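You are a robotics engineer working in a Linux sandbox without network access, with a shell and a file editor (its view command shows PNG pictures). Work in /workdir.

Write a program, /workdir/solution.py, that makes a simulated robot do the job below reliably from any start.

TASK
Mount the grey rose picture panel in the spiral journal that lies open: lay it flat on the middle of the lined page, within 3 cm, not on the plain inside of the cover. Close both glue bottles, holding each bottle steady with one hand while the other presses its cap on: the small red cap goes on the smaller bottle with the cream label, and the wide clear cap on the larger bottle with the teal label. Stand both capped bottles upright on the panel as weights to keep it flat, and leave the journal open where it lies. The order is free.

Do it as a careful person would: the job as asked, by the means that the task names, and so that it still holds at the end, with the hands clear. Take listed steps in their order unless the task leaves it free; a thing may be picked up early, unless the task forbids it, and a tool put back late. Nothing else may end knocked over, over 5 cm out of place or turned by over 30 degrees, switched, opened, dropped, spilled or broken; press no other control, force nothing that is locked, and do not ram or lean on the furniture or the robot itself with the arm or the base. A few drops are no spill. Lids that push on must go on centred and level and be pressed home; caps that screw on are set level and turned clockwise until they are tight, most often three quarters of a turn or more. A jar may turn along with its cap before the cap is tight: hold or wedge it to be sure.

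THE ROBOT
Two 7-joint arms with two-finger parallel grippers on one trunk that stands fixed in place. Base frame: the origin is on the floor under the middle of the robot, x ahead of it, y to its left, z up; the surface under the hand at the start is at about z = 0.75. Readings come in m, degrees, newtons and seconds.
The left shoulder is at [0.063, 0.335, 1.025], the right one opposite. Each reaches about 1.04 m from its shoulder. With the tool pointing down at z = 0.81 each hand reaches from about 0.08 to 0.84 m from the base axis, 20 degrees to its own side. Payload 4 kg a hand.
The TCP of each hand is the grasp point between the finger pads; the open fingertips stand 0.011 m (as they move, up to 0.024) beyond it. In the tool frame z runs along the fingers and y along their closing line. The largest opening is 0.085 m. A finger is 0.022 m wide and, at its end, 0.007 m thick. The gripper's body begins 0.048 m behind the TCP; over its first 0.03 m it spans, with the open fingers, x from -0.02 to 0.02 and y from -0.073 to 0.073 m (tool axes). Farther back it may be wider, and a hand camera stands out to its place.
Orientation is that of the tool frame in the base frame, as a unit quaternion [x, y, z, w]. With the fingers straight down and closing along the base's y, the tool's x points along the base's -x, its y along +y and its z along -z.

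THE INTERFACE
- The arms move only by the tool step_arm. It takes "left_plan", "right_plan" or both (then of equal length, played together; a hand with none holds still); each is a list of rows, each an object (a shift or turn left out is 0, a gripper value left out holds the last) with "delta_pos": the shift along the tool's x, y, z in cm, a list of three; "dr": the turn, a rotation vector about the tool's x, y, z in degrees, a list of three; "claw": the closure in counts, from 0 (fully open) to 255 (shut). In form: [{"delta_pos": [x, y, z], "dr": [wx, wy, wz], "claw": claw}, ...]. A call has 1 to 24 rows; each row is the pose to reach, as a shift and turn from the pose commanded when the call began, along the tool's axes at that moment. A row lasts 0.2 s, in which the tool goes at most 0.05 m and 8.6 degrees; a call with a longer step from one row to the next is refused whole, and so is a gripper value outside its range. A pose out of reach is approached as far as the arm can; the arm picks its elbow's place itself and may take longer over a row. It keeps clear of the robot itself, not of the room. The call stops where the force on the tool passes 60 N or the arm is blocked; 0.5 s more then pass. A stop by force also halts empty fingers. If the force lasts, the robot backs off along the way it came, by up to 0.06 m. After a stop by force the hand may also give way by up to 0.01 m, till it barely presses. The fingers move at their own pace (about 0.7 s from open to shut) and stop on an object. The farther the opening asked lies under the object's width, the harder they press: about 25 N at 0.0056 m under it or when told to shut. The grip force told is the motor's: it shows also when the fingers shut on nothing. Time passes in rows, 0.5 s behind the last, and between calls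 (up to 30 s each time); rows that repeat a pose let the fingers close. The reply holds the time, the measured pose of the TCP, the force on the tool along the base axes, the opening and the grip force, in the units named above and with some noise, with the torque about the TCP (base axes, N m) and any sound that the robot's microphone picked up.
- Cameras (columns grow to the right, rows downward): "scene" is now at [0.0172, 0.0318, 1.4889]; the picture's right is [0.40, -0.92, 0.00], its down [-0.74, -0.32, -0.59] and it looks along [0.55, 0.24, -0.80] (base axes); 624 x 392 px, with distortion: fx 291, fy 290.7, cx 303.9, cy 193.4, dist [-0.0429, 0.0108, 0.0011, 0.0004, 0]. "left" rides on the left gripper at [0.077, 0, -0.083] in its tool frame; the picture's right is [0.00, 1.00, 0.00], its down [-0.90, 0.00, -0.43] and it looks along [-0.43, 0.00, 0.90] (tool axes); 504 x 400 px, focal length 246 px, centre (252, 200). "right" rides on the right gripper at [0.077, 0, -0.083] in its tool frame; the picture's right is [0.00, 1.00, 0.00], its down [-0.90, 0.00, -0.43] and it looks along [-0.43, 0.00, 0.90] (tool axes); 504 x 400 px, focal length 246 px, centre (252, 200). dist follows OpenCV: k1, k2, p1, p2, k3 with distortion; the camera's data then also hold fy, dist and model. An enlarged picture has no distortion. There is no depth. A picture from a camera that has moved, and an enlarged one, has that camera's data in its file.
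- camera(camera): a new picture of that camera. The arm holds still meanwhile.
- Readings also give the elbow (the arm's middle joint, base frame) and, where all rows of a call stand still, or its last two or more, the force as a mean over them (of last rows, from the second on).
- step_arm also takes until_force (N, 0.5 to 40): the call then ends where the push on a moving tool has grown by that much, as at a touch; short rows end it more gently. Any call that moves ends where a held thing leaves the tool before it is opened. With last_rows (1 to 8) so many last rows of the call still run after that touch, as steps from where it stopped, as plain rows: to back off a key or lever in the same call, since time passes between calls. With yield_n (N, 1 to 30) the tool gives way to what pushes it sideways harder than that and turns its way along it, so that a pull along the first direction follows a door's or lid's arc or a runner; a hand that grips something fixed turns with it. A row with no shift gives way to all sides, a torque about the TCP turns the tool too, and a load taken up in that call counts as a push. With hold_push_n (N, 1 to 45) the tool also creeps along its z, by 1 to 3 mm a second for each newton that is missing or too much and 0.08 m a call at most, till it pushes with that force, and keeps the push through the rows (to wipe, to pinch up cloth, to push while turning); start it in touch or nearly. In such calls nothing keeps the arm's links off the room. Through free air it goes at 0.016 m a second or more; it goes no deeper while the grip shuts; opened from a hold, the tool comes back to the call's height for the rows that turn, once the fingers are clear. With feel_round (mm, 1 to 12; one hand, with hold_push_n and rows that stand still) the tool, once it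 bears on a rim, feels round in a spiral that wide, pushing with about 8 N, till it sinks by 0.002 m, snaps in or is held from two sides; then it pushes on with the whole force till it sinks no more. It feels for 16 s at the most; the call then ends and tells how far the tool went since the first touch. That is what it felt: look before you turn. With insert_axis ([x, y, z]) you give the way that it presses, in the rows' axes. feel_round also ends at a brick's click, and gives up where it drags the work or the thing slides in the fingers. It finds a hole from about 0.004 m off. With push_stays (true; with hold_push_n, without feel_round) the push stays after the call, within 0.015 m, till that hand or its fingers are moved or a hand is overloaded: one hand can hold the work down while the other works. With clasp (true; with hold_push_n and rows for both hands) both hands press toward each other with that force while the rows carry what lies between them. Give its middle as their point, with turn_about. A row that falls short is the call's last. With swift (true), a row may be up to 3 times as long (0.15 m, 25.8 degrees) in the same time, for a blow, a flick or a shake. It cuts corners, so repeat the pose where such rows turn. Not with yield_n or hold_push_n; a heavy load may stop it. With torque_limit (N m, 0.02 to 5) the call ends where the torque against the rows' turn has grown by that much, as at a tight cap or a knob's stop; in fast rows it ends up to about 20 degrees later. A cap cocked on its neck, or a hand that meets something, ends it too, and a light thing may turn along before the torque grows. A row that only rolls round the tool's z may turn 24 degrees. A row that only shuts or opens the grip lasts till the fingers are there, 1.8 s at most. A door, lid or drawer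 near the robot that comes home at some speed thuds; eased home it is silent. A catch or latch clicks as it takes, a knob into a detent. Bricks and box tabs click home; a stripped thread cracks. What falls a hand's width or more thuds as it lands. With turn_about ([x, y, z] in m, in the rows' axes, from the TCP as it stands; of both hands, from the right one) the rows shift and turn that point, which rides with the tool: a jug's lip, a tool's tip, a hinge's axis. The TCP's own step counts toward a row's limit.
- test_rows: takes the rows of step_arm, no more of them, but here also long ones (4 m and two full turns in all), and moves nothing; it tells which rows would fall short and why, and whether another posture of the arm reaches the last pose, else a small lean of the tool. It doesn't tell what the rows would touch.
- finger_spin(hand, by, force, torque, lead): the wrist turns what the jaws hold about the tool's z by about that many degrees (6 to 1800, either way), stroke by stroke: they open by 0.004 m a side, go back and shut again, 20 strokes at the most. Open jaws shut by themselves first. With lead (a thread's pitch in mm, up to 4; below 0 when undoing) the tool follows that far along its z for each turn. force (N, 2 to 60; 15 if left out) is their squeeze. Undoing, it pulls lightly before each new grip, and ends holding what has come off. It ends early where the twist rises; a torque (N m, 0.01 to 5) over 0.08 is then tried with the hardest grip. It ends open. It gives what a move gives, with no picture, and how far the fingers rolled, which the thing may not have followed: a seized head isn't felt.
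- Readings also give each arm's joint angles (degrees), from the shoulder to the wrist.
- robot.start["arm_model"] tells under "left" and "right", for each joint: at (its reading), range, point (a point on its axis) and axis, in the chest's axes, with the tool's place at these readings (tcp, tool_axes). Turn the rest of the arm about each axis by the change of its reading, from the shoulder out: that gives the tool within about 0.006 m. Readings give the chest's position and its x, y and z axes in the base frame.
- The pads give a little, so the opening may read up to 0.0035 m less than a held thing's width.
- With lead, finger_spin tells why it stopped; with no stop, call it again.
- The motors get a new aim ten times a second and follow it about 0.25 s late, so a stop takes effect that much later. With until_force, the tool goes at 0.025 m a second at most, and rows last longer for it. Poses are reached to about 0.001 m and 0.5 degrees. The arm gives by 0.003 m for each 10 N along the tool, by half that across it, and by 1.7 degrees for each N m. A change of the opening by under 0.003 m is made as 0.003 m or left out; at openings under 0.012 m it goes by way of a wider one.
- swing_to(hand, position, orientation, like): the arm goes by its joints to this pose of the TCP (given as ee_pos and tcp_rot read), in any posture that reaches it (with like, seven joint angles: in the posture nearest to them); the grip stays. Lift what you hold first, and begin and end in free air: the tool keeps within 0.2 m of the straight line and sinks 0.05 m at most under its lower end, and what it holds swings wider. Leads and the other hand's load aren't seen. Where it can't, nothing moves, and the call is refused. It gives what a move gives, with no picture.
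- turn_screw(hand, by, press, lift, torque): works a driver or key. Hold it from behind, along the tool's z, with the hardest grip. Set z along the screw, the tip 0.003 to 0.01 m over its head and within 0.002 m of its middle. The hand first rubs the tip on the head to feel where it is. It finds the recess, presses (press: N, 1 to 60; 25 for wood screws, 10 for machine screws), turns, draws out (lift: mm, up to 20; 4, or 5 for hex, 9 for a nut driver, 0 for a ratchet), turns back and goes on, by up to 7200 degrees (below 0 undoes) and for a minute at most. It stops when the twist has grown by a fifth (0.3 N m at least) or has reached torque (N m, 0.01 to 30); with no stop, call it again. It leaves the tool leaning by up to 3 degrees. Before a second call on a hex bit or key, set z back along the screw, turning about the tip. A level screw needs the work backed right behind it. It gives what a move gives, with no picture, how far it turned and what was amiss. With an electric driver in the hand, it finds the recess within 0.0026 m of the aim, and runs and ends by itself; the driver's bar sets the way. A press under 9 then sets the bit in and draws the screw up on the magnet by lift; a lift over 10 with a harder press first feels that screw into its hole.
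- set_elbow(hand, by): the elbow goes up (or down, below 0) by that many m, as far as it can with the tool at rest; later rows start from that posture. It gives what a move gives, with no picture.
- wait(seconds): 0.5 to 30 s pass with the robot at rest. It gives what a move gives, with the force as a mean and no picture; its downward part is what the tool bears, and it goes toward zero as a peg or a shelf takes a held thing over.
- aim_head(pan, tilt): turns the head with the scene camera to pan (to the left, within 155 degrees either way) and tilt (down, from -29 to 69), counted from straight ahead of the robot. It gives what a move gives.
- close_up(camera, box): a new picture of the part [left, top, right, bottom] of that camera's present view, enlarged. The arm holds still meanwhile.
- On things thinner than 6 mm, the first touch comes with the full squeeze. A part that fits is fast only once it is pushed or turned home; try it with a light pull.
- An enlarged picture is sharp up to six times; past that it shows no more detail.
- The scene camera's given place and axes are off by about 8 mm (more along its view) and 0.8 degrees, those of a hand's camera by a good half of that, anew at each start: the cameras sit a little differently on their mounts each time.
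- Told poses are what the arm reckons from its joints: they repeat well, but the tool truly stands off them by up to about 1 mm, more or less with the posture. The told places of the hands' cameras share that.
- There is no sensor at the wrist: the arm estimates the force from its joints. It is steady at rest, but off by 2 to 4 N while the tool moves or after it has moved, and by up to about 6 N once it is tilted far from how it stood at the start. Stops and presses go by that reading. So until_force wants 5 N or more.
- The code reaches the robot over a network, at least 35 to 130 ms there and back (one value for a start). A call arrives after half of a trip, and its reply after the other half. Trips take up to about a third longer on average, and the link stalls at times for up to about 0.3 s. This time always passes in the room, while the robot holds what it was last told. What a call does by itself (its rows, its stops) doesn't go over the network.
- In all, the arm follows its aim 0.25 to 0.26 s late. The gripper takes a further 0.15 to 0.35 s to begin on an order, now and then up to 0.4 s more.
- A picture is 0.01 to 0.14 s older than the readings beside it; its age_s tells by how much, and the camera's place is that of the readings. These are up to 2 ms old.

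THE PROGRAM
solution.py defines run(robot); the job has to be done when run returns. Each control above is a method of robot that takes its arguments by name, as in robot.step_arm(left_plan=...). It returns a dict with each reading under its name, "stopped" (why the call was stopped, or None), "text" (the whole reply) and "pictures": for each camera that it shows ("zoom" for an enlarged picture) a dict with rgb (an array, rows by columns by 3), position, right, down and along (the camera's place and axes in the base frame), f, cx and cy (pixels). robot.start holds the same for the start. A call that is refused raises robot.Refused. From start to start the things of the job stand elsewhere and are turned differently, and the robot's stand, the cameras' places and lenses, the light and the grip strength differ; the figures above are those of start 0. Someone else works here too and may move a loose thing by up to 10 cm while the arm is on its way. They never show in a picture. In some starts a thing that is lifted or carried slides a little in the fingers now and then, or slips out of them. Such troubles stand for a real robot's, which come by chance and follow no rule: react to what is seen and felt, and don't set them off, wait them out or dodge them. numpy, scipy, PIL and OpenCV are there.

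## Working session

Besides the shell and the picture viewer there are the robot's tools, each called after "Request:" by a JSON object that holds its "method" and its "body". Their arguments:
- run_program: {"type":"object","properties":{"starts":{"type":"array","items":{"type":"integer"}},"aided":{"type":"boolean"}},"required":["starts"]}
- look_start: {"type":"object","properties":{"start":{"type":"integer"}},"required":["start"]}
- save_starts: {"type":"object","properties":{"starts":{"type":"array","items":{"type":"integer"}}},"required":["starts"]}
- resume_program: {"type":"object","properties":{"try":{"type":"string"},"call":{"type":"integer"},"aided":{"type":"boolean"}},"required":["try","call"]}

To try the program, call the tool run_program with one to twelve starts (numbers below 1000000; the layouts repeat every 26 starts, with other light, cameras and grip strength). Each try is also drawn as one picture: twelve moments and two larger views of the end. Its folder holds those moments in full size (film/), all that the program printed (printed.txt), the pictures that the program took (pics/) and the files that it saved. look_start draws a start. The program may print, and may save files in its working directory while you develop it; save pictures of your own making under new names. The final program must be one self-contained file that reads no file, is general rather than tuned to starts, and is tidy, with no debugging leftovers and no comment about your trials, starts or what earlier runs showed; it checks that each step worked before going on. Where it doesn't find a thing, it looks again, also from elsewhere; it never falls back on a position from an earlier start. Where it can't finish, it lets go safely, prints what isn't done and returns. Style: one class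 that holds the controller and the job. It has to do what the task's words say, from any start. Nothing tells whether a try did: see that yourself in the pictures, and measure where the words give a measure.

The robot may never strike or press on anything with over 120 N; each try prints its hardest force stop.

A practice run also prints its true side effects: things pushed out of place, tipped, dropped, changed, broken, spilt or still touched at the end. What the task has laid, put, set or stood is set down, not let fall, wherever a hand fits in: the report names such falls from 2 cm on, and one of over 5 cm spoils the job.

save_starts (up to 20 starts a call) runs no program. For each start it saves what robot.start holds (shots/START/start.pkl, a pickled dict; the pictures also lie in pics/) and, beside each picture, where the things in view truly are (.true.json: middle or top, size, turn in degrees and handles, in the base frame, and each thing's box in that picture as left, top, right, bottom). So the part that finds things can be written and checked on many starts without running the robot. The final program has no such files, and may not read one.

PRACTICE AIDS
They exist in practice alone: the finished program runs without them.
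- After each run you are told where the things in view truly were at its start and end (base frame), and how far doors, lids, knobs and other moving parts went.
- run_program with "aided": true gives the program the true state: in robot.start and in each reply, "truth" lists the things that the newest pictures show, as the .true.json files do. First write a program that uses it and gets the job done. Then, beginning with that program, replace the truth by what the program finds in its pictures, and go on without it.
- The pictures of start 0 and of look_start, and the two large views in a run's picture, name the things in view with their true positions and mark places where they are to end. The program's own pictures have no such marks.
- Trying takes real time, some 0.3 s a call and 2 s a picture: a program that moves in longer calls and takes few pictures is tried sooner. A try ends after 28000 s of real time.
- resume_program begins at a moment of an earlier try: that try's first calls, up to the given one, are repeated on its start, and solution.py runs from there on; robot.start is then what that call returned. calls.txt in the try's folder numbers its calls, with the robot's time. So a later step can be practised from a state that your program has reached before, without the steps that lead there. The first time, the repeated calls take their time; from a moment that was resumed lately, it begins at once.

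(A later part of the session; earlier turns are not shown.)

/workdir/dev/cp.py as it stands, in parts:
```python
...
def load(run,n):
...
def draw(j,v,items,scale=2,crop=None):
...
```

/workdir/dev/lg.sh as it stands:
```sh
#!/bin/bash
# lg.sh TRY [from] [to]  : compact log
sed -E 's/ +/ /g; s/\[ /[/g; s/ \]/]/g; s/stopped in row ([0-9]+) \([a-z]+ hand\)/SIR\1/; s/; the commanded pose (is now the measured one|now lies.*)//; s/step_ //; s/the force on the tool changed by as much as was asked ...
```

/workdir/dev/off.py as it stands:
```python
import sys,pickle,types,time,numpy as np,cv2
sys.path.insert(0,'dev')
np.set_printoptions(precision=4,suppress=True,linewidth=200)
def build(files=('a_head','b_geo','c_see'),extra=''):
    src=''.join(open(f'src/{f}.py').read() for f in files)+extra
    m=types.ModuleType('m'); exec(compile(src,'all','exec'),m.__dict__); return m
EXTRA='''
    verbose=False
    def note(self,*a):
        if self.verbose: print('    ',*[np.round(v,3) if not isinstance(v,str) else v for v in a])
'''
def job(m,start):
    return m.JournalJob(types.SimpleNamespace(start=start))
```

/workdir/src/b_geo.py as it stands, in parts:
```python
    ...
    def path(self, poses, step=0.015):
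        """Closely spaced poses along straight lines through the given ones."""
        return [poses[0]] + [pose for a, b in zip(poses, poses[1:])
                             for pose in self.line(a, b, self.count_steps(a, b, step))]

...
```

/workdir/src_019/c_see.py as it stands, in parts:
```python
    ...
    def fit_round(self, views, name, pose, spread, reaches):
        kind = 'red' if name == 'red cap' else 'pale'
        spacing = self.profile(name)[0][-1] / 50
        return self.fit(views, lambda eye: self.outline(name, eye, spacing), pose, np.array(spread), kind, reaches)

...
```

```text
truly, parts that move: first chipboard page of the brown journal turns from 0 (shut) to 180 (open) degrees: -0 at the start, -0 to -0 on the way, -0 at the end; second chipboard page of the brown journal turns from 0 (shut) to 180 (open) degrees: -0 at the start, -0 to -0 on the way, -0 at the end; third chipboard page of the brown journal turns from 0 (shut) to 180 (open) degrees: -0 at the start, -0 to -0 on the way, -0 at the end; fourth chipboard page of the brown journal turns from 0 (shut) to 180 (open) degrees: -0 at the start, -0 to -0 on the way, -0 at the end; fifth chipboard page of the brown journal turns from 0 (shut) to 180 (open) degrees: -0 at the start, -0 to -0 on the way, -0 at the end; sixth chipboard page of the brown journal turns from 0 (shut) to 180 (open) degrees: -0 at the start, -0 to -0 on the way, -0 at the end; brown journal cover turns from 0 (shut) to 180 (open) degrees: 180 at the start, 180 to 180 on the way, 180 at the end; lamp shade turns from -35 (shut) to 20 (open) degrees: 0 at the start, 0 to 0 on the way, 0 at the end
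Trouble: the cap did not snap onto the tacky bottle
Trouble: the tacky bottle is not where it was
Trouble: the tacky bottle is not where it was
Trouble: the tacky bottle is not where it was
Trouble: the tacky bottle is not where it was
Trouble: the tacky bottle is not where it was
Trouble: the tacky bottle is not where it was
Trouble: the tacky bottle is not where it was
Trouble: the tacky bottle is not where it was
Trouble: the tacky bottle is not where it was
Trouble: the tacky bottle is not where it was
Trouble: the tacky bottle is not where it was
Trouble: the tacky bottle is not where it was
Trouble: the tacky bottle is not where it was
Trouble: the tacky bottle is not where it was
Not done: cap the tacky bottle; stand the tacky bottle on the panel; cap the paper bottle; stand the paper bottle on the panel
calls 483 time 756.1

start 15: the program ran to its end; ended at 1015 s after 706 calls; force stops 0; side effects: none; picture: runs/022_start15/film.png
truly, at the start (base frame, m): rose picture panel middle [0.374, 0.007, 0.751], turned -90.0 degrees; first chipboard page of the brown journal middle [0.41, 0.252, 0.765], turned to -0.0 degrees (shut 0.0, open 180.0); paper glue bottle middle [0.653, 0.037, 0.806], turned -47.0 degrees; tacky glue bottle middle [0.855, -0.038, 0.815], turned -61.0 degrees; second chipboard page of the brown journal middle [0.411, 0.252, 0.762], turned to -0.0 degrees (shut 0.0, open 180.0); third chipboard page of the brown journal middle [0.411, 0.252, 0.76], turned to -0.0 degrees (shut 0.0, open 180.0); fourth chipboard page of the brown journal middle [0.41, 0.252, 0.758], turned to -0.0 degrees (shut 0.0, open 180.0); fifth chipboard page of the brown journal middle [0.411, 0.252, 0.756], turned to -0.0 degrees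 (shut 0.0, open 180.0); sixth chipboard page of the brown journal middle [0.411, 0.252, 0.753], turned to -0.0 degrees (shut 0.0, open 180.0); brown spiral journal middle [0.412, 0.26, 0.761], turned -102.0 degrees; clear glue cap middle [0.52, 0.1, 0.767], turned -90.0 degrees; brown journal cover middle [0.442, 0.401, 0.751], turned to 180.0 degrees (shut 0.0, open 180.0); ivory paper rosebud middle [0.706, 0.274, 0.757], turned -12.0 degrees; bone folder middle [0.595, -0.133, 0.752], turned 82.0 degrees; small pale pink paper rose middle [0.716, 0.249, 0.759], turned 89.0 degrees; small pale pink paper rose middle [0.728, 0.278, 0.759], turned -120.0 degrees
truly, at the end (base frame, m): rose picture panel middle [0.404, 0.258, 0.766], turned -102.0 degrees; first chipboard page of the brown journal middle [0.41, 0.252, 0.765], turned to -0.0 degrees (shut 0.0, open 180.0); paper glue bottle middle [0.369, 0.247, 0.823], turned -26.0 degrees; tacky glue bottle middle [0.439, 0.27, 0.832], turned -46.0 degrees; clear glue cap middle [0.439, 0.27, 0.887], turned -79.0 degrees; red nozzle cap middle [0.369, 0.247, 0.873], turned -87.0 degrees; brown journal cover middle [0.442, 0.401, 0.751], turned to 180.0 degrees (shut 0.0, open 180.0); second chipboard page of the brown journal middle [0.411, 0.252, 0.762], turned to -0.0 degrees (shut 0.0, open 180.0); pencil middle [0.575, -0.32, 0.754], turned -87.0 degrees; third chipboard page of the brown journal middle [0.411, 0.252, 0.76], turned to -0.0 degrees (shut 0.0, open 180.0); fourth chipboard page of the brown journal middle [0.41, 0.252, 0.758], turned to -0.0 degrees (shut 0.0, open 180.0); fifth chipboard page of the brown journal middle [0.411, 0.252, 0.756], turned to -0.0 degrees (shut 0.0, open 180.0);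 brown spiral journal middle [0.412, 0.26, 0.761], turned -102.0 degrees; ivory paper rosebud middle [0.706, 0.274, 0.757], turned -12.0 degrees; card sheet middle [0.709, 0.511, 0.752], its own corners [[0.567, 0.618, 0.752], [0.572, 0.398, 0.752], [0.852, 0.404, 0.752], [0.847, 0.624, 0.752]], 100% lying open; small pale pink paper rose middle [0.728, 0.278, 0.759], turned -120.0 degrees
truly, parts that move: first chipboard page of the brown journal turns from 0 (shut) to 180 (open) degrees: -0 at the start, -0 to -0 on the way, -0 at the end; second chipboard page of the brown journal turns from 0 (shut) to 180 (open) degrees: -0 at the start, -0 to -0 on the way, -0 at the end; third chipboard page of the brown journal turns from 0 (shut) to 180 (open) degrees: -0 at the start, -0 to -0 on the way, -0 at the end; fourth chipboard page of the brown journal turns from 0 (shut) to 180 (open) degrees: -0 at the start, -0 to -0 on the way, -0 at the end; fifth chipboard page of the brown journal turns from 0 (shut) to 180 (open) degrees: -0 at the start, -0 to -0 on the way, -0 at the end; sixth chipboard page of the brown journal turns from 0 (shut) to 180 (open) degrees: -0 at the start, -0 to -0 on the way, -0 at the end; brown journal cover turns from 0 (shut) to 180 (open) degrees: 180 at the start, 180 to 180 on the way, 180 at the end; lamp shade turns from -35 (shut) to 20 (open) degrees: 0 at the start, 0 to 0 on the way, 0 at the end
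Trouble: the cap did not snap onto the tacky bottle
Trouble: the tacky bottle is not where it was
Trouble: the tacky bottle is not where it was
Trouble: the tacky bottle is not where it was
Trouble: the tacky bottle is not where it was
Trouble: the tacky bottle is not where it was
Trouble: the tacky bottle is not where it was
Trouble: the tacky bottle is not where it was
Trouble: the tacky bottle is not where it was
Trouble: the tacky bottle is not where it was
Trouble: the tacky bottle is not where it was
Trouble: the clear cap is not in the fingers
Trouble: not all things were found
Not done: stand the paper bottle on the panel
calls 706 time 1015.1

start 16: the program ran to its end; ended at 429 s after 266 calls; force stops 0; side effects: none; picture: runs/022_start16/film.png
truly, at the start (base frame, m): rose picture panel middle [0.471, -0.06, 0.751], turned -90.0 degrees; first chipboard page of the brown journal middle [0.41, 0.252, 0.765], turned to -0.0 degrees (shut 0.0, open 180.0); paper glue bottle middle [0.651, -0.206, 0.806], turned -153.0 degrees; tacky glue bottle middle [0.713, 0.072, 0.815], turned -20.0 degrees; clear glue cap middle [0.52, 0.1, 0.767], turned -90.0 degrees; second chipboard page of the brown journal middle [0.411, 0.252, 0.762], turned to -0.0 degrees (shut 0.0, open 180.0); fourth chipboard page of the brown journal middle [0.41, 0.252, 0.758], turned to -0.0 degrees (shut 0.0, open 180.0); brown spiral journal middle [0.412, 0.26, 0.761], turned -102.0 degrees; pencil middle [0.575, -0.32, 0.754], turned -87.0 degrees; bone folder middle [0.595, -0.133, 0.752], turned 82.0 degrees; small pale pink paper rose middle [0.716, 0.249, 0.759], turned 89.0 degrees; ivory paper rosebud middle [0.706, 0.274, 0.757], turned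 -12.0 degrees; small pale pink paper rose middle [0.728, 0.278, 0.759], turned -120.0 degrees; pale pink paper rosebud middle [0.739, 0.258, 0.758], turned 155.0 degrees; small pale pink paper rose middle [0.75, 0.238, 0.759], turned 96.0 degrees; small pale pink paper rose middle [0.747, 0.288, 0.764], turned 119.0 degrees
truly, at the end (base frame, m): rose picture panel middle [0.407, 0.253, 0.766], turned -101.0 degrees; first chipboard page of the brown journal middle [0.41, 0.252, 0.765], turned to -0.0 degrees (shut 0.0, open 180.0); paper glue bottle middle [0.376, 0.242, 0.823], turned -132.0 degrees; tacky glue bottle middle [0.446, 0.266, 0.832], turned -11.0 degrees; clear glue cap middle [0.446, 0.266, 0.887], turned -80.0 degrees; red nozzle cap middle [0.376, 0.242, 0.873], turned -94.0 degrees; brown journal cover middle [0.442, 0.401, 0.751], turned to 180.0 degrees (shut 0.0, open 180.0); second chipboard page of the brown journal middle [0.411, 0.252, 0.762], turned to -0.0 degrees (shut 0.0, open 180.0); third chipboard page of the brown journal middle [0.411, 0.252, 0.76], turned to -0.0 degrees (shut 0.0, open 180.0); pencil middle [0.575, -0.32, 0.754], turned -87.0 degrees; fourth chipboard page of the brown journal middle [0.41, 0.252, 0.758], turned to -0.0 degrees (shut 0.0, open 180.0); fifth chipboard page of the brown journal middle [0.411, 0.252, 0.756], turned to -0.0 degrees (shut 0.0, open 180.0); brown spiral journal middle [0.412, 0.26, 0.761], turned -102.0 degrees; ivory paper rosebud middle [0.706, 0.274, 0.757], turned -12.0 degrees; card sheet middle [0.709, 0.511, 0.752], its own corners [[0.567, 0.618, 0.752], [0.572, 0.398, 0.752], [0.852, 0.404, 0.752], [0.847, 0.624, 0.752]], 100% lying open; small pale pink paper rose middle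 [0.728, 0.278, 0.759], turned -120.0 degrees
truly, parts that move: first chipboard page of the brown journal turns from 0 (shut) to 180 (open) degrees: -0 at the start, -0 to -0 on the way, -0 at the end; second chipboard page of the brown journal turns from 0 (shut) to 180 (open) degrees: -0 at the start, -0 to -0 on the way, -0 at the end; fourth chipboard page of the brown journal turns from 0 (shut) to 180 (open) degrees: -0 at the start, -0 to -0 on the way, -0 at the end; brown journal cover turns from 0 (shut) to 180 (open) degrees: 180 at the start, 180 to 180 on the way, 180 at the end; glue gun switch slides from 0 (shut) to 7 (open) mm: 0 at the start, 0 to 0 on the way, 0 at the end; third chipboard page of the brown journal turns from 0 (shut) to 180 (open) degrees: -0 at the start, -0 to -0 on the way, -0 at the end; fifth chipboard page of the brown journal turns from 0 (shut) to 180 (open) degrees: -0 at the start, -0 to -0 on the way, -0 at the end; sixth chipboard page of the brown journal turns from 0 (shut) to 180 (open) degrees: -0 at the start, -0 to -0 on the way, -0 at the end
The job is done.
calls 266 time 428.9

start 17: the program ran to its end; ended at 1009 s after 650 calls; force stops 0; side effects: none; picture: runs/022_start17/film.png
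truly, at the start (base frame, m): rose picture panel middle [0.418, -0.208, 0.751], turned -90.0 degrees; first chipboard page of the brown journal middle [0.41, 0.252, 0.765], turned to -0.0 degrees (shut 0.0, open 180.0); paper glue bottle middle [0.43, 0.033, 0.806], turned 42.0 degrees; tacky glue bottle middle [0.745, 0.013, 0.815], turned 53.0 degrees; clear glue cap middle [0.52, 0.1, 0.767], turned -90.0 degrees; pencil middle [0.575, -0.32, 0.754], turned -87.0 degrees; bone folder middle [0.595, -0.133, 0.752], turned 82.0 degrees; second chipboard page of the brown journal middle [0.411, 0.252, 0.762], turned to -0.0 degrees (shut 0.0, open 180.0); fourth chipboard page of the brown journal middle [0.41, 0.252, 0.758], turned to -0.0 degrees (shut 0.0, open 180.0); fifth chipboard page of the brown journal middle [0.411, 0.252, 0.756], turned to -0.0 degrees (shut 0.0, open 180.0); brown spiral journal middle [0.412, 0.26, 0.761], turned -102.0 degrees; eraser middle [0.7, -0.135, 0.756], turned -70.0 degrees; small pale pink paper rose middle [0.716, 0.249, 0.759], turned 89.0 degrees; ivory paper rosebud middle [0.706, 0.274, 0.757], turned -12.0 degrees; brown journal cover middle [0.442, 0.401, 0.751], turned to 180.0 degrees (shut 0.0, open 180.0); small pale pink paper rose middle [0.728, 0.278, 0.759], turned -120.0 degrees
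truly, at the end (base frame, m): rose picture panel middle [0.404, 0.245, 0.766], turned -102.0 degrees; first chipboard page of the brown journal middle [0.41, 0.252, 0.765], turned to -0.0 degrees (shut 0.0, open 180.0); paper glue bottle middle [0.372, 0.231, 0.823], turned 22.0 degrees; tacky glue bottle middle [0.441, 0.255, 0.832], turned 28.0 degrees; pencil middle [0.575, -0.32, 0.754], turned -87.0 degrees; bone folder middle [0.595, -0.133, 0.752], turned 82.0 degrees; eraser middle [0.7, -0.135, 0.756], turned -70.0 degrees; clear glue cap middle [0.441, 0.255, 0.887], turned -77.0 degrees; red nozzle cap middle [0.372, 0.231, 0.873], turned -92.0 degrees; glue gun switch middle [0.815, -0.245, 0.786], slid to 0.0 (shut 0.0, open 0.007); hot glue gun middle [0.854, -0.216, 0.77], turned 90.0 degrees; glue gun trigger middle [0.849, -0.212, 0.77], slid to -0.0 (shut 0.0, open 0.012); brown journal cover middle [0.442, 0.401, 0.751], turned to 180.0 degrees (shut 0.0, open 180.0); glazed drip tile middle [0.85, -0.2, 0.753], turned -90.0 degrees; second chipboard page of the brown journal middle [0.411, 0.252, 0.762], turned to -0.0 degrees (shut 0.0, open 180.0); third chipboard page of the brown journal middle [0.411, 0.252, 0.76], turned to -0.0 degrees (shut 0.0, open 180.0)
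truly, parts that move: first chipboard page of the brown journal turns from 0 (shut) to 180 (open) degrees: -0 at the start, -0 to -0 on the way, -0 at the end; second chipboard page of the brown journal turns from 0 (shut) to 180 (open) degrees: -0 at the start, -0 to -0 on the way, -0 at the end; fourth chipboard page of the brown journal turns from 0 (shut) to 180 (open) degrees: -0 at the start, -0 to -0 on the way, -0 at the end; fifth chipboard page of the brown journal turns from 0 (shut) to 180 (open) degrees: -0 at the start, -0 to -0 on the way, -0 at the end; brown journal cover turns from 0 (shut) to 180 (open) degrees: 180 at the start, 180 to 180 on the way, 180 at the end; third chipboard page of the brown journal turns from 0 (shut) to 180 (open) degrees: -0 at the start, -0 to -0 on the way, -0 at the end; sixth chipboard page of the brown journal turns from 0 (shut) to 180 (open) degrees: -0 at the start, -0 to -0 on the way, -0 at the end; lamp shade turns from -35 (shut) to 20 (open) degrees: 0 at the start, 0 to 0 on the way, 0 at the end
Trouble: the paper bottle is not where it was
Trouble: the paper bottle is not where it was
Trouble: the paper bottle is not where it was
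Trouble: the paper bottle is not where it was
Trouble: the paper bottle is not where it was
Trouble: the paper bottle is not where it was
Trouble: the paper bottle is not where it was
Trouble: the paper bottle is not where it was
Trouble: the paper bottle is not where it was
Trouble: the paper bottle is not where it was
Trouble: the paper bottle is not where it was
Trouble: the paper bottle is not where it was
Trouble: the paper bottle is not where it was
Not done: stand the paper bottle on the panel
calls 650 time 1008.4

start 18: the program ran to its end; ended at 814 s after 571 calls; force stops 0; side effects: tacky glue tipped; tacky glue bottle was let fall 5 cm into its place; picture: runs/022_start18/film.png
truly, at the start (base frame, m): rose picture panel middle [0.343, -0.364, 0.751], turned -90.0 degrees; first chipboard page of the brown journal middle [0.41, 0.202, 0.765], turned to -0.0 degrees (shut 0.0, open 180.0); paper glue bottle middle [0.68, -0.038, 0.806], turned 15.0 degrees; tacky glue bottle middle [0.715, 0.028, 0.815], turned -18.0 degrees; clear glue cap middle [0.52, 0.05, 0.767], turned -90.0 degrees; second chipboard page of the brown journal middle [0.41, 0.202, 0.762], turned to -0.0 degrees (shut 0.0, open 180.0); third chipboard page of the brown journal middle [0.411, 0.202, 0.76], turned to -0.0 degrees (shut 0.0, open 180.0); fourth chipboard page of the brown journal middle [0.41, 0.202, 0.758], turned to -0.0 degrees (shut 0.0, open 180.0); fifth chipboard page of the brown journal middle [0.41, 0.202, 0.756], turned to -0.0 degrees (shut 0.0, open 180.0); sixth chipboard page of the brown journal middle [0.411, 0.202, 0.753], turned to -0.0 degrees (shut 0.0, open 180.0); brown spiral journal middle [0.412, 0.21, 0.761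], turned -102.0 degrees; brown journal cover middle [0.442, 0.351, 0.751], turned to 180.0 degrees (shut 0.0, open 180.0); bone folder middle [0.595, -0.183, 0.752], turned 82.0 degrees; small pale pink paper rose middle [0.716, 0.199, 0.759], turned 89.0 degrees; ivory paper rosebud middle [0.706, 0.224, 0.757], turned -12.0 degrees; small pale pink paper rose middle [0.728, 0.228, 0.759], turned -120.0 degrees
truly, at the end (base frame, m): rose picture panel middle [0.41, 0.204, 0.766], turned -100.0 degrees; first chipboard page of the brown journal middle [0.41, 0.202, 0.765], turned to -0.0 degrees (shut 0.0, open 180.0); paper glue bottle middle [0.374, 0.188, 0.823], turned 35.0 degrees; tacky glue bottle middle [0.525, -0.061, 0.771], turned -22.0 degrees; red nozzle cap middle [0.374, 0.188, 0.873], turned -94.0 degrees; brown journal cover middle [0.442, 0.351, 0.751], turned to 180.0 degrees (shut 0.0, open 180.0); pencil middle [0.575, -0.37, 0.754], turned -87.0 degrees; second chipboard page of the brown journal middle [0.411, 0.202, 0.762], turned to -0.0 degrees (shut 0.0, open 180.0); third chipboard page of the brown journal middle [0.411, 0.202, 0.76], turned to -0.0 degrees (shut 0.0, open 180.0); fourth chipboard page of the brown journal middle [0.41, 0.202, 0.758], turned to -0.0 degrees (shut 0.0, open 180.0); fifth chipboard page of the brown journal middle [0.411, 0.202, 0.756], turned to -0.0 degrees (shut 0.0, open 180.0); sixth chipboard page of the brown journal middle [0.411, 0.202, 0.753], turned to -0.0 degrees (shut 0.0, open 180.0); brown spiral journal middle [0.412, 0.21, 0.761], turned -102.0 degrees; bone folder middle [0.595, -0.183, 0.752], turned 82.0 degrees; card sheet middle [0.709, 0.461, 0.752], its own corners [[0.567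, 0.568, 0.752], [0.572, 0.348, 0.752], [0.852, 0.354, 0.752], [0.847, 0.574, 0.752]], 100% lying open; ivory paper rosebud middle [0.706, 0.224, 0.757], turned -12.0 degrees
truly, parts that move: first chipboard page of the brown journal turns from 0 (shut) to 180 (open) degrees: -0 at the start, -0 to -0 on the way, -0 at the end; second chipboard page of the brown journal turns from 0 (shut) to 180 (open) degrees: -0 at the start, -0 to -0 on the way, -0 at the end; third chipboard page of the brown journal turns from 0 (shut) to 180 (open) degrees: -0 at the start, -0 to -0 on the way, -0 at the end; fourth chipboard page of the brown journal turns from 0 (shut) to 180 (open) degrees: -0 at the start, -0 to -0 on the way, -0 at the end; fifth chipboard page of the brown journal turns from 0 (shut) to 180 (open) degrees: -0 at the start, -0 to -0 on the way, -0 at the end; sixth chipboard page of the brown journal turns from 0 (shut) to 180 (open) degrees: -0 at the start, -0 to -0 on the way, -0 at the end; brown journal cover turns from 0 (shut) to 180 (open) degrees: 180 at the start, 180 to 180 on the way, 180 at the end; lamp shade turns from -35 (shut) to 20 (open) degrees: 0 at the start, 0 to 0 on the way, 0 at the end
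Trouble: the right hand fell short
Trouble: the paper bottle is not where it was
Trouble: the paper bottle is not where it was
Trouble: the paper bottle is not where it was
Trouble: the cap did not snap onto the tacky bottle
Trouble: the right hand met nothing below it
Trouble: not all things were found
Trouble: not all things were found
Trouble: not all things were found
Trouble: not all things were found
Trouble: not all things were found
Trouble: not all things were found
Trouble: not all things were found
Trouble: not all things were found
Not done: cap the tacky bottle; stand the tacky bottle on the panel
calls 571 time 814.1

start 19: the program ran to its end; ended at 411 s after 264 calls; force stops 0; side effects: none; picture: runs/022_start19/film.png
truly, at the start (base frame, m): rose picture panel middle [0.338, -0.08, 0.751], turned -90.0 degrees; first chipboard page of the brown journal middle [0.41, 0.252, 0.765], turned to -0.0 degrees (shut 0.0, open 180.0); paper glue bottle middle [0.546, -0.124, 0.806], turned -57.0 degrees; tacky glue bottle middle [0.533, -0.038, 0.815], turned 148.0 degrees; second chipboard page of the brown journal middle [0.411, 0.252, 0.762], turned to -0.0 degrees (shut 0.0, open 180.0); fourth chipboard page of the brown journal middle [0.41, 0.252, 0.758], turned to -0.0 degrees (shut 0.0, open 180.0); pencil middle [0.575, -0.32, 0.754], turned -87.0 degrees; bone folder middle [0.595, -0.133, 0.752], turned 82.0 degrees; clear glue cap middle [0.52, 0.1, 0.767], turned -90.0 degrees; brown spiral journal middle [0.412, 0.26, 0.761], turned -102.0 degrees; brown journal cover middle [0.442, 0.401, 0.751], turned to 180.0 degrees (shut 0.0, open 180.0); eraser middle [0.7, -0.135, 0.756], turned -70.0 degrees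; ivory paper rosebud middle [0.706, 0.274, 0.757], turned -12.0 degrees; small pale pink paper rose middle [0.716, 0.249, 0.759], turned 89.0 degrees; small pale pink paper rose middle [0.728, 0.278, 0.759], turned -120.0 degrees; pale pink paper rosebud middle [0.739, 0.258, 0.758], turned 155.0 degrees
truly, at the end (base frame, m): rose picture panel middle [0.409, 0.253, 0.766], turned -102.0 degrees; first chipboard page of the brown journal middle [0.41, 0.252, 0.765], turned to -0.0 degrees (shut 0.0, open 180.0); paper glue bottle middle [0.381, 0.243, 0.823], turned -47.0 degrees; tacky glue bottle middle [0.454, 0.266, 0.832], turned -107.0 degrees; clear glue cap middle [0.454, 0.266, 0.887], turned -81.0 degrees; red nozzle cap middle [0.381, 0.243, 0.873], turned -121.0 degrees; brown journal cover middle [0.442, 0.401, 0.751], turned to 180.0 degrees (shut 0.0, open 180.0); second chipboard page of the brown journal middle [0.411, 0.252, 0.762], turned to -0.0 degrees (shut 0.0, open 180.0); pencil middle [0.575, -0.32, 0.754], turned -87.0 degrees; third chipboard page of the brown journal middle [0.411, 0.252, 0.76], turned to -0.0 degrees (shut 0.0, open 180.0); fourth chipboard page of the brown journal middle [0.41, 0.252, 0.758], turned to -0.0 degrees (shut 0.0, open 180.0); fifth chipboard page of the brown journal middle [0.411, 0.252, 0.756], turned to -0.0 degrees (shut 0.0, open 180.0); brown spiral journal middle [0.412, 0.26, 0.761], turned -102.0 degrees; ivory paper rosebud middle [0.706, 0.274, 0.757], turned -12.0 degrees; card sheet middle [0.709, 0.511, 0.752], its own corners [[0.567, 0.618, 0.752], [0.572, 0.398, 0.752], [0.852, 0.404, 0.752], [0.847, 0.624, 0.752]], 100% lying open; small pale pink paper rose middle [0.728, 0.278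, 0.759], turned -120.0 degrees
truly, parts that move: first chipboard page of the brown journal turns from 0 (shut) to 180 (open) degrees: -0 at the start, -0 to -0 on the way, -0 at the end; second chipboard page of the brown journal turns from 0 (shut) to 180 (open) degrees: -0 at the start, -0 to -0 on the way, -0 at the end; fourth chipboard page of the brown journal turns from 0 (shut) to 180 (open) degrees: -0 at the start, -0 to -0 on the way, -0 at the end; brown journal cover turns from 0 (shut) to 180 (open) degrees: 180 at the start, 180 to 180 on the way, 180 at the end; third chipboard page of the brown journal turns from 0 (shut) to 180 (open) degrees: -0 at the start, -0 to -0 on the way, -0 at the end; fifth chipboard page of the brown journal turns from 0 (shut) to 180 (open) degrees: -0 at the start, -0 to -0 on the way, -0 at the end; sixth chipboard page of the brown journal turns from 0 (shut) to 180 (open) degrees: -0 at the start, -0 to -0 on the way, -0 at the end; lamp shade turns from -35 (shut) to 20 (open) degrees: 0 at the start, 0 to 0 on the way, 0 at the end
The job is done.
calls 264 time 410.8

start 20: the program ran to its end; ended at 917 s after 629 calls; force stops 0; side effects: paper glue tipped; picture: runs/022_start20/film.png
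truly, at the start (base frame, m): rose picture panel middle [0.477, -0.134, 0.751], turned -90.0 degrees; first chipboard page of the brown journal middle [0.41, 0.252, 0.765], turned to -0.0 degrees (shut 0.0, open 180.0); paper glue bottle middle [0.731, 0.076, 0.806], turned 101.0 degrees; tacky glue bottle middle [0.791, -0.022, 0.815], turned -171.0 degrees; second chipboard page of the brown journal middle [0.411, 0.252, 0.762], turned to -0.0 degrees (shut 0.0, open 180.0); third chipboard page of the brown journal middle [0.411, 0.252, 0.76], turned to -0.0 degrees (shut 0.0, open 180.0); fourth chipboard page of the brown journal middle [0.41, 0.252, 0.758], turned to -0.0 degrees (shut 0.0, open 180.0); fifth chipboard page of the brown journal middle [0.411, 0.252, 0.756], turned to -0.0 degrees (shut 0.0, open 180.0); sixth chipboard page of the brown journal middle [0.411, 0.252, 0.753], turned to -0.0 degrees (shut 0.0, open 180.0); brown spiral journal middle [0.412, 0.26, 0.761], turned -102.0 degrees; brown journal cover middle [0.442, 0.401, 0.751], turned to 180.0 degrees (shut 0.0, open 180.0); clear glue cap middle [0.52, 0.1, 0.767], turned -90.0 degrees; ivory paper rosebud middle [0.706, 0.274, 0.757], turned -12.0 degrees; small pale pink paper rose middle [0.716, 0.249, 0.759], turned 89.0 degrees; bone folder middle [0.595, -0.133, 0.752], turned 82.0 degrees; small pale pink paper rose middle [0.728, 0.278, 0.759], turned -120.0 degrees
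truly, at the end (base frame, m): rose picture panel middle [0.412, 0.262, 0.766], turned -103.0 degrees; first chipboard page of the brown journal middle [0.41, 0.252, 0.765], turned to -0.0 degrees (shut 0.0, open 180.0); paper glue bottle middle [0.385, 0.305, 0.784], turned 178.0 degrees; tacky glue bottle middle [0.454, 0.272, 0.832], turned -158.0 degrees; clear glue cap middle [0.454, 0.272, 0.887], turned -76.0 degrees; bone folder middle [0.595, -0.133, 0.752], turned 82.0 degrees; eraser middle [0.7, -0.135, 0.756], turned -70.0 degrees; red nozzle cap middle [0.387, 0.355, 0.784], turned -2.0 degrees; brown journal cover middle [0.442, 0.401, 0.751], turned to 180.0 degrees (shut 0.0, open 180.0); pencil middle [0.575, -0.32, 0.754], turned -87.0 degrees; second chipboard page of the brown journal middle [0.411, 0.252, 0.762], turned to -0.0 degrees (shut 0.0, open 180.0); third chipboard page of the brown journal middle [0.411, 0.253, 0.76], turned to -0.0 degrees (shut 0.0, open 180.0); fourth chipboard page of the brown journal middle [0.41, 0.252, 0.758], turned to -0.0 degrees (shut 0.0, open 180.0); hot glue gun middle [0.854, -0.216, 0.77], turned 90.0 degrees; fifth chipboard page of the brown journal middle [0.411, 0.252, 0.756], turned to -0.0 degrees (shut 0.0, open 180.0); sixth chipboard page of the brown journal middle [0.411, 0.253, 0.753], turned to -0.0 degrees (shut 0.0, open 180.0)
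truly, parts that move: first chipboard page of the brown journal turns from 0 (shut) to 180 (open) degrees: -0 at the start, -0 to -0 on the way, -0 at the end; second chipboard page of the brown journal turns from 0 (shut) to 180 (open) degrees: -0 at the start, -0 to -0 on the way, -0 at the end; third chipboard page of the brown journal turns from 0 (shut) to 180 (open) degrees: -0 at the start, -0 to -0 on the way, -0 at the end; fourth chipboard page of the brown journal turns from 0 (shut) to 180 (open) degrees: -0 at the start, -0 to -0 on the way, -0 at the end; fifth chipboard page of the brown journal turns from 0 (shut) to 180 (open) degrees: -0 at the start, -0 to -0 on the way, -0 at the end; sixth chipboard page of the brown journal turns from 0 (shut) to 180 (open) degrees: -0 at the start, -0 to -0 on the way, -0 at the end; brown journal cover turns from 0 (shut) to 180 (open) degrees: 180 at the start, 180 to 180 on the way, 180 at the end; lamp shade turns from -35 (shut) to 20 (open) degrees: 0 at the start, 0 to 0 on the way, 0 at the end
Trouble: the red cap slipped in the fingers
Trouble: the paper bottle slipped in the fingers
Trouble: the tacky bottle is not where it was
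Trouble: no room or reach to take the paper bottle
Trouble: no room or reach to take the paper bottle
Trouble: no room or reach to take the paper bottle
Trouble: no room or reach to take the paper bottle
Trouble: no room or reach to take the paper bottle
Trouble: no room or reach to take the paper bottle
Trouble: no room or reach to take the paper bottle
Trouble: no room or reach to take the paper bottle
Trouble: no room or reach to take the paper bottle
Trouble: no room or reach to take the paper bottle
Not done: stand the paper bottle on the panel
calls 628 time 917.0

start 21: the program ran to its end; ended at 401 s after 247 calls; force stops 0; side effects: none; picture: runs/022_start21/film.png
truly, at the start (base frame, m): rose picture panel middle [0.314, -0.029, 0.751], turned -90.0 degrees; first chipboard page of the brown journal middle [0.36, 0.302, 0.765], turned to -0.0 degrees (shut 0.0, open 180.0); paper glue bottle middle [0.741, 0.104, 0.806], turned 78.0 degrees; tacky glue bottle middle [0.531, 0.056, 0.815], turned 88.0 degrees; bone folder middle [0.545, -0.083, 0.752], turned 82.0 degrees; clear glue cap middle [0.47, 0.15, 0.767], turned -90.0 degrees; second chipboard page of the brown journal middle [0.361, 0.302, 0.762], turned to -0.0 degrees (shut 0.0, open 180.0); third chipboard page of the brown journal middle [0.361, 0.302, 0.76], turned to -0.0 degrees (shut 0.0, open 180.0); fourth chipboard page of the brown journal middle [0.36, 0.302, 0.758], turned to -0.0 degrees (shut 0.0, open 180.0); ivory paper rosebud middle [0.656, 0.324, 0.757], turned -12.0 degrees; fifth chipboard page of the brown journal middle [0.361, 0.302, 0.756], turned to -0.0 degrees (shut 0.0, open 180.0); small pale pink paper rose middle [0.666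, 0.299, 0.759], turned 89.0 degrees; sixth chipboard page of the brown journal middle [0.361, 0.302, 0.753], turned to -0.0 degrees (shut 0.0, open 180.0); brown spiral journal middle [0.362, 0.31, 0.761], turned -102.0 degrees; small pale pink paper rose middle [0.678, 0.328, 0.759], turned -120.0 degrees; pale pink paper rosebud middle [0.689, 0.308, 0.758], turned 155.0 degrees
truly, at the end (base frame, m): rose picture panel middle [0.36, 0.303, 0.766], turned -103.0 degrees; first chipboard page of the brown journal middle [0.36, 0.302, 0.765], turned to -0.0 degrees (shut 0.0, open 180.0); paper glue bottle middle [0.331, 0.291, 0.823], turned 98.0 degrees; tacky glue bottle middle [0.402, 0.314, 0.832], turned 93.0 degrees; clear glue cap middle [0.402, 0.314, 0.887], turned -79.0 degrees; red nozzle cap middle [0.331, 0.291, 0.873], turned -93.0 degrees; brown journal cover middle [0.392, 0.451, 0.751], turned to 180.0 degrees (shut 0.0, open 180.0); second chipboard page of the brown journal middle [0.361, 0.302, 0.762], turned to -0.0 degrees (shut 0.0, open 180.0); third chipboard page of the brown journal middle [0.361, 0.302, 0.76], turned to -0.0 degrees (shut 0.0, open 180.0); fourth chipboard page of the brown journal middle [0.36, 0.302, 0.758], turned to -0.0 degrees (shut 0.0, open 180.0); fifth chipboard page of the brown journal middle [0.361, 0.302, 0.756], turned to -0.0 degrees (shut 0.0, open 180.0); brown spiral journal middle [0.362, 0.31, 0.761], turned -102.0 degrees; pencil middle [0.525, -0.27, 0.754], turned -87.0 degrees; ivory paper rosebud middle [0.656, 0.324, 0.757], turned -12.0 degrees; small pale pink paper rose middle [0.666, 0.299, 0.759], turned 89.0 degrees; small pale pink paper rose middle [0.678, 0.328, 0.759], turned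 -120.0 degrees
truly, parts that move: first chipboard page of the brown journal turns from 0 (shut) to 180 (open) degrees: -0 at the start, -0 to -0 on the way, -0 at the end; second chipboard page of the brown journal turns from 0 (shut) to 180 (open) degrees: -0 at the start, -0 to -0 on the way, -0 at the end; third chipboard page of the brown journal turns from 0 (shut) to 180 (open) degrees: -0 at the start, -0 to -0 on the way, -0 at the end; fourth chipboard page of the brown journal turns from 0 (shut) to 180 (open) degrees: -0 at the start, -0 to -0 on the way, -0 at the end; fifth chipboard page of the brown journal turns from 0 (shut) to 180 (open) degrees: -0 at the start, -0 to -0 on the way, -0 at the end; sixth chipboard page of the brown journal turns from 0 (shut) to 180 (open) degrees: -0 at the start, -0 to -0 on the way, -0 at the end; brown journal cover turns from 0 (shut) to 180 (open) degrees: 180 at the start, 180 to 180 on the way, 180 at the end; lamp shade turns from -35 (shut) to 20 (open) degrees: 0 at the start, 0 to 0 on the way, 0 at the end
The job is done.
calls 247 time 401.3
```

```bash
cd /workdir; python3 dev/ev.py 022 | cut -c1-900
```

```text
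022_start12 14:overhang [-90.084 263.812 0. ] 0.012 29:overhang [-34.571 54.024 0. ] -1.939 44:overhang [-8.804 7.634 0. ] -1.4 55:panel 91:again tacky bottle [-1.464 -0.319 -0. ] 0.319 94:tacky 107:again tacky bottle [-0.152 -2.099 -0. ] 0.431 110:tacky 119:clear 126:<snap> P 164:red 183:again paper bottle [-1.932 1.109 -0. ] 0.469 187:paper 197:again paper bottle [1.05 2.862 -0. ] 0.411 202:paper 213:red 214:H[1,1,4]/95 216:H[3,11,-6]/47 217:H[45,51,-92]/0 !! the red cap slipped in the fingers 245:again red cap [-6.057 -0.616 -0. ] 0.265 250:again red cap [0.371 -1.047 -0. ] 0.319 !! the red cap is not where it was 271:again red cap [-5.935 -0.644 -0. ] 0.206 276:again red cap [0.667 -1.137 -0. ] 0.333 !! the red cap is not where it was 297:again red cap [-5.754 -0.975 -0. ] 0.194 302:again red cap [0.1 -1.663 -0. ] 0.324 !! the red cap is not where it was 323:again red cap [-6.242 -0.
022_start13 16:overhang [70.476 86.402 0. ] 0.084 31:overhang [15.748 10.869 0. ] 0.501 41:panel 42:H[-4,-2,0]/0 79:tacky 93:again tacky bottle [0.478 -0.312 -0. ] 0.473 95:tacky 104:clear 111:<snap> P 119:H[1,1,-5]/0 160:red 181:paper 184:H[0,-1,-21]/1 197:paper 208:red 216:<snap> || ['The job is done.', 'calls 253 time 391.2']
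022_start14 16:overhang [17.066 256.076 0. ] -0.718 32:overhang [11.288 22.554 0. ] 0.628 44:overhang [1.256 3.095 0. ] 0.262 55:panel 89:again tacky bottle [0.22 1.137 -0. ] 0.486 91:again tacky bottle [-0.217 0.165 -0. ] 0.477 93:tacky 106:again tacky bottle [0.644 0.653 -0. ] 0.405 109:tacky 118:clear P P !! the cap did not snap onto the tacky bottle 161:again tacky bottle [0.42 1.598 -0. ] 0.448 164:again tacky bottle [1.053 2.971 0. ] 0.358 !! the tacky bottle is not where it was 186:again tacky bottle [0.482 1.248 0. ] 0.47 188:again tacky bottle [0.471 2.036 -0. ] 0.321 !! the tacky bottle is not where it was 210:again tacky bottle [0.402 1.131 0. ] 0.464 212:again tacky bottle [0.608 2.38 -0. ] 0.296 !! the tacky bottle is not where it was 234:again tacky bottle [0.473 1.122 0. ] 0.448 237:again tacky bottle [1.496 3.156 0. ] 0.336 !! the tacky bottle is not where it was 259:agai
022_start15 16:overhang [-36.353 414.732 0. ] -0.388 34:overhang [-5.8 41.989 0. ] -5.363 49:overhang [-4.435 5.878 0. ] -5.118 60:panel 61:H[-4,3,0]/0 96:again tacky bottle [-0.567 -0.928 -0. ] 0.482 98:tacky 113:tacky 122:clear P P !! the cap did not snap onto the tacky bottle 175:again tacky bottle [-0.006 0.657 -0. ] 0.449 !! the tacky bottle is not where it was 208:again tacky bottle [0.5 0.745 -0. ] 0.393 !! the tacky bottle is not where it was 241:again tacky bottle [0.559 1.026 -0. ] 0.402 !! the tacky bottle is not where it was 274:again tacky bottle [0.925 1.715 -0. ] 0.407 !! the tacky bottle is not where it was 307:again tacky bottle [0.438 2.058 0. ] 0.385 !! the tacky bottle is not where it was 340:again tacky bottle [0.496 1.56 0. ] 0.413 !! the tacky bottle is not where it was 373:again tacky bottle [0.406 1.365 -0. ] 0.434 !! the tacky bottle is not where it was 406:agai
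022_start16 16:overhang [64.375 347.255 0. ] -0.162 33:overhang [35.115 52.283 0. ] 2.482 48:overhang [17.351 8.738 0. ] 1.97 59:panel 93:again tacky bottle [-0.721 -2.031 -0. ] 0.48 97:tacky 111:tacky 120:clear P 128:<snap> P 174:red 195:paper 209:paper 220:red 229:<snap> || ['The job is done.', 'calls 266 time 428.9']
022_start17 16:park paper bottle 26:paper 32:overhang [10.768 199.332 0. ] 0.807 51:overhang [8.058 17.394 0. ] 0.211 63:overhang [-0.955 1.472 0. ] 0.504 74:panel 75:H[-5,-1,0]/0 113:tacky 128:tacky 137:clear P 145:<snap> P 191:red 212:paper 226:paper 237:red 246:<snap> 289:again paper bottle [0.681 0.255 -0. ] 0.133 !! the paper bottle is not where it was 319:again paper bottle [1.421 -0.003 -0. ] 0.105 !! the paper bottle is not where it was 349:again paper bottle [1.072 0.504 0. ] 0.16 !! the paper bottle is not where it was 379:again paper bottle [0.84 0.132 0. ] 0.127 !! the paper bottle is not where it was 409:again paper bottle [1.638 -0.136 -0. ] 0.127 !! the paper bottle is not where it was 439:again paper bottle [1.459 0.427 0. ] 0.149 !! the paper bottle is not where it was 469:again paper bottle [0.59 0.235 0. ] 0.14 !! the paper bottle is not where it was 499:again paper bo
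022_start18 16:overhang [-66.652 95.004 0. ] -0.106 33:overhang [-19.527 20.629 0. ] -2.487 46:overhang [-8.49 2.52 0. ] -1.318 57:panel 58:H[-4,-2,-1]/0 !! the right hand fell short 81:overhang [-11.996 2.392 0. ] -0.921 88:panel 116:park paper bottle 121:again paper bottle [3.228 0.341 -0. ] 0.417 124:again paper bottle [0.369 0.303 0. ] 0.314 !! the paper bottle is not where it was 140:park paper bottle 145:again paper bottle [2.881 0.189 -0. ] 0.41 148:again paper bottle [0.636 0.604 0. ] 0.255 !! the paper bottle is not where it was 164:park paper bottle 169:again paper bottle [3.043 0.306 -0. ] 0.411 172:again paper bottle [0.502 0.549 0. ] 0.277 !! the paper bottle is not where it was 188:park paper bottle 193:again paper bottle [3.214 0.379 -0. ] 0.417 196:again paper bottle [0.153 0.384 0. ] 0.299 199:paper 215:tacky 226:again tacky bottle [0.124 0.084 -0. ] 0.464 228:again tack
022_start19 16:overhang [-66.819 333.039 -0. ] -0.418 35:overhang [-9.674 30.805 0. ] -4.839 47:overhang [-2.391 4.204 0. ] -3.103 58:panel 59:H[-4,1,0]/0 94:tacky 108:tacky 117:clear 126:<snap> P 172:red 193:paper 207:paper 218:red 228:<snap> P || ['The job is done.', 'calls 264 time 410.8']
022_start20 25:overhang [73.71 270.855 0. ] -1.391 42:overhang [25.56 43.683 0. ] 3.13 57:overhang [9.489 1.312 0. ] 1.091 68:panel 69:H[-6,3,0]/0 74:H[-4,8,-5]/35 113:again tacky bottle [-0.762 3.711 0. ] 0.469 115:again tacky bottle [-0.1 -1.685 0. ] 0.442 118:tacky 128:again tacky bottle [0.005 2.345 -0. ] 0.475 132:tacky 141:clear 148:<snap> P 195:red 198:H[-28,16,-20]/96 !! the red cap slipped in the fingers 235:red 253:again paper bottle [-1.435 4.407 0. ] 0.474 255:again paper bottle [0.044 -1.85 0. ] 0.419 258:paper 259:H[2,2,-40]/1 !! the paper bottle slipped in the fingers 293:again paper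 bottle [-1.037 3.417 0. ] 0.446 296:again paper bottle [0.386 -0.898 0. ] 0.341 299:paper 309:again paper bottle [0.465 2.393 0. ] 0.463 311:again paper bottle [-0.166 -1.958 0. ] 0.403 314:paper 325:red 335:<snap> 375:park tacky bottle 381:again tacky bottle [0.302 1.755 0. ] 0.087 386:again 
022_start21 16:overhang [-89.444 328.882 0. ] -0.326 33:overhang [-23.779 35.769 0. ] -7.725 48:overhang [-8.456 3.282 0. ] -5.072 59:panel 60:H[-5,-1,0]/0 96:tacky 110:tacky 119:clear P 127:<snap> P 164:red 185:paper 199:paper 210:red 219:<snap> || ['The job is done.', 'calls 247 time 401.3']
```

```bash
cd /workdir; cat > /tmp/a.py <<'E'
import sys; sys.path.insert(0,'dev')
from cp import *
N={'tacky bottle':'tacky glue bottle','paper bottle':'paper glue bottle'}
ims=[]
for run,n,name in [('022_start14',106,'tacky bottle'),('022_start15',111,'tacky bottle'),('022_start18',124,'paper bottle'),('022_start12',197,'paper bottle'),('022_start19',106,'tacky bottle'),('022_start20',311,'paper bottle')]:
    try: m,j,V,T=load(run,n)
    except IndexError: print(run,n,sorted(glob.glob(f'runs/{run}/cp_*again*'))[:12]); continue
    v=V[0]; c=np.array(T[N[name]]['centre']); tp=(np.r_[c[:2],0.75],np.eye(3))
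    pose,share=j.fit_round(V,name,j.things[name],[0.005,0.005,0,0,0,0],(0.006,0.003,0.0015))
    print(run,n,1000*(pose[0]-tp[0]),share, 1000*(j.things[name][0]-tp[0]))
    ims.append(draw(j,v,[(name,tp,(0,255,0)),(name,pose,(0,0,255))],scale=1.25))
im=np.vstack([np.hstack(ims[:3]),np.hstack(ims[3:6])]); cv2.imwrite('v/a.png',im)
E
python3 /tmp/a.py; dev/lg.sh 022_start14 104 130 220
```

```text
022_start14 106 [-0.0109  0.3419 -0.    ] 0.40476190476190477 [-0.6543 -0.3114 -0.    ]
022_start15 111 [-0.1671 -1.0083 -0.    ] 0.5495495495495496 [ 0.3207 -0.0111 -0.    ]
022_start18 124 [ 0.6337 -0.8476  0.    ] 0.31386861313868614 [ 0.2644 -1.1505 -0.    ]
022_start12 197 [-0.0766 -0.5249 -0.    ] 0.4114285714285714 [-1.1261 -3.3868  0.    ]
022_start19 106 [ 0.2136 -0.7292 -0.    ] 0.5877192982456141 [ 0.1463 -0.7469 -0.    ]
022_start20 311 [-0.1992  2.1623  0.    ] 0.40310077519379844 [-0.0335  4.1207  0.    ]
[104 t178] == checkpoint again
[104 t178] again tacky bottle [0.845 -0.584 -0.] 0.616
[105 t180] right [0.523 -0.063 0.83] q [-33 71 -45 119 74 -29 14] F [0.7, -1.1, -0.5] gap 0.0704 
[106 t180] == checkpoint again
[106 t180] again tacky bottle [0.644 0.653 -0.] 0.405
[107 t180] tacky bottle [0.537 -0.021 0.75] 0.65 0.555 0.459 0.0
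[107 t180] tacky bottle [0.555 0.015 0.75] 0.498 0.229 0.0 0.0
[107 t180] tacky bottle [0.594 0.102 0.75] 0.33 0.31 0.0 0.591
[107 t180] tacky bottle [0.519 -0.003 0.75] 0.33 0.297 0.33 0.0
[108 t181] right [0.536 -0.027 0.817] q [-26 73 -44 116 66 -31 19] F [1.9, -2.0, -0.5] gap 0.0704 
[109 t183] right [0.536 -0.027 0.817] q [-26 73 -44 116 66 -31 19] F [1.9, -1.8, -1.0] gap 0.0416 
[109 t183] grip tacky bottle 41.6 [-62.191 0.092 25.355]
[109 t183] == checkpoint held
[110 t185] left [0.46 0.401 1.081] q [-15 13 -6 85 2 82 9] F [1.8, -1.8, -1.1] gap 0.0347 
[111 t185] way left 3
[112 t189] left [0.518 0.099 0.953] q [32 32 9 80 -5 68 -142] F [2.0, -2.3, -0.8] gap 0.0347 
[113 t190] left [0.52 0.1 0.892] q [32 36 9 86 -6 59 -141] F [0.2, -2.1, -0.7] gap 0.0347 
[114 t190] == checkpoint again
[114 t190] again clear cap [1.648 -0.431 0.] 1.0
[115 t192] left [0.521 0.098 0.831] q [31 41 7 90 -6 50 -142] F [1.4, -1.2, -1.7] gap 0.0347 
[116 t192] == checkpoint again
[116 t192] again clear cap [-0.136 0.18 0.] 1.0
[117 t193] left [0.521 0.099 0.792] q [30 44 7 91 -7 44 -141] F [1.3, 0.0, -1.1] gap 0.0347 
[118 t194] left [0.521 0.099 0.792] q [30 44 7 91 -7 44 -141] F [1.7, -0.1, 0.4] gap 0.0128 
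[118 t194] grip clear cap 12.8 [0.156 -0.305 42.4]
[119 t196] left [0.521 0.099 0.81] q [31 43 7 91 -7 47 -141] F [3.0, 0.5, -0.5] gap 0.0128 H[1 1 0]/0 
[120 t196] way left 3
[121 t197] left [0.501 0.047 0.876] q [38 38 8 85 -6 57 -147] F [1.5, -1.8, -1.9] gap 0.0128 H[0 2 0]/0 
[122 t200] left [0.481 -0.004 0.943] q [36 36 -3 76 2 68 -110] F [2.8, -0.6, 0.4] gap 0.0128 H[2 1 1]/0 
[123 t202] left [0.538 -0.024 0.944] q [34 44 -4 61 3 76 -108] F [1.0, -1.6, -0.5] gap 0.0128 H[1 1 0]/0 
[124 t203] left [0.538 -0.025 0.924] q [34 44 -4 63 3 73 -108] F [1.4, -1.1, -1.3] gap 0.0131 H[1 1 1]/0 
[125 t205] left [0.537 -0.026 0.897] q [34 46 -4 65 3 69 -108] F [1.6, -0.6, 0.5] gap 0.0136 H[1 2 1]/1 SIR10: touch
[125 t205] touch [-0.035 -1.623 104.6]
[126 t222] left [0.536 -0.026 0.897] q [35 45 -3 66 2 68 -107] F [4.3, -0.2, 5.8] gap 0.0136 H[0 1 0]/0 the left tool went since the first touch: [-0.0017, -0.0009, -0.0002]
[126 t222] press [-1.298 -2.102 104.195] [4.3 -0.2 5.8]
[127 t239] left [0.534 -0.027 0.897] q [36 45 -1 66 1 68 -107] F [6.7, 1.8, 7.1] gap 0.0136 H[1 2 1]/1 the left tool went since the first touch: [-0.0019, -0.0007, 0.0]
[127 t239] press [-2.2 -1.961 103.986] [6.7 1.8 7.1]
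[127 t239] Traceback (most recent call last):
 File "solution.py", line 173, in attempt
 yield
 File "solution.py", line 1420, in run
 self.next_step()
 ~~~~~~~~~~~~~~^^
 File "solution.py", line 1368, in next_step
 (self.close_bottle if cap in self.things else self.press_again)(name)
 ~~~~~~~~~~~~~~~~~~~~~~~~~~~~~~~~~~~~~~~~~~~~~~~~~~~~~~~~~~~~~~~^^^^^^
 File "solution.py", line 1308, in close_bottle
 self.put_cap_on(name, bearing)
 ~~~~~~~~~~~~~~~^^^^^^^^^^^^^^^
 File "solution.py", line 1283, in put_cap_on
 raise Trouble(f'the cap did not snap onto the {name}')
<run_path>.Trouble: the cap did not snap onto the tacky bottle

[127 t239] == checkpoint trouble
[128 t241] left [0.53 -0.028 0.931] q [37 44 -1 62 1 74 -107] F [0.6, -1.4, -1.1] gap 0.0136 H[1 1 0]/0 
[129 t241] way left 3
[130 t243] left [0.489 0.071 0.881] q [34 35 5 90 -4 56 -123] F [1.9, -2.0, -0.6] gap 0.0136 H[0 1 0]/0 
```

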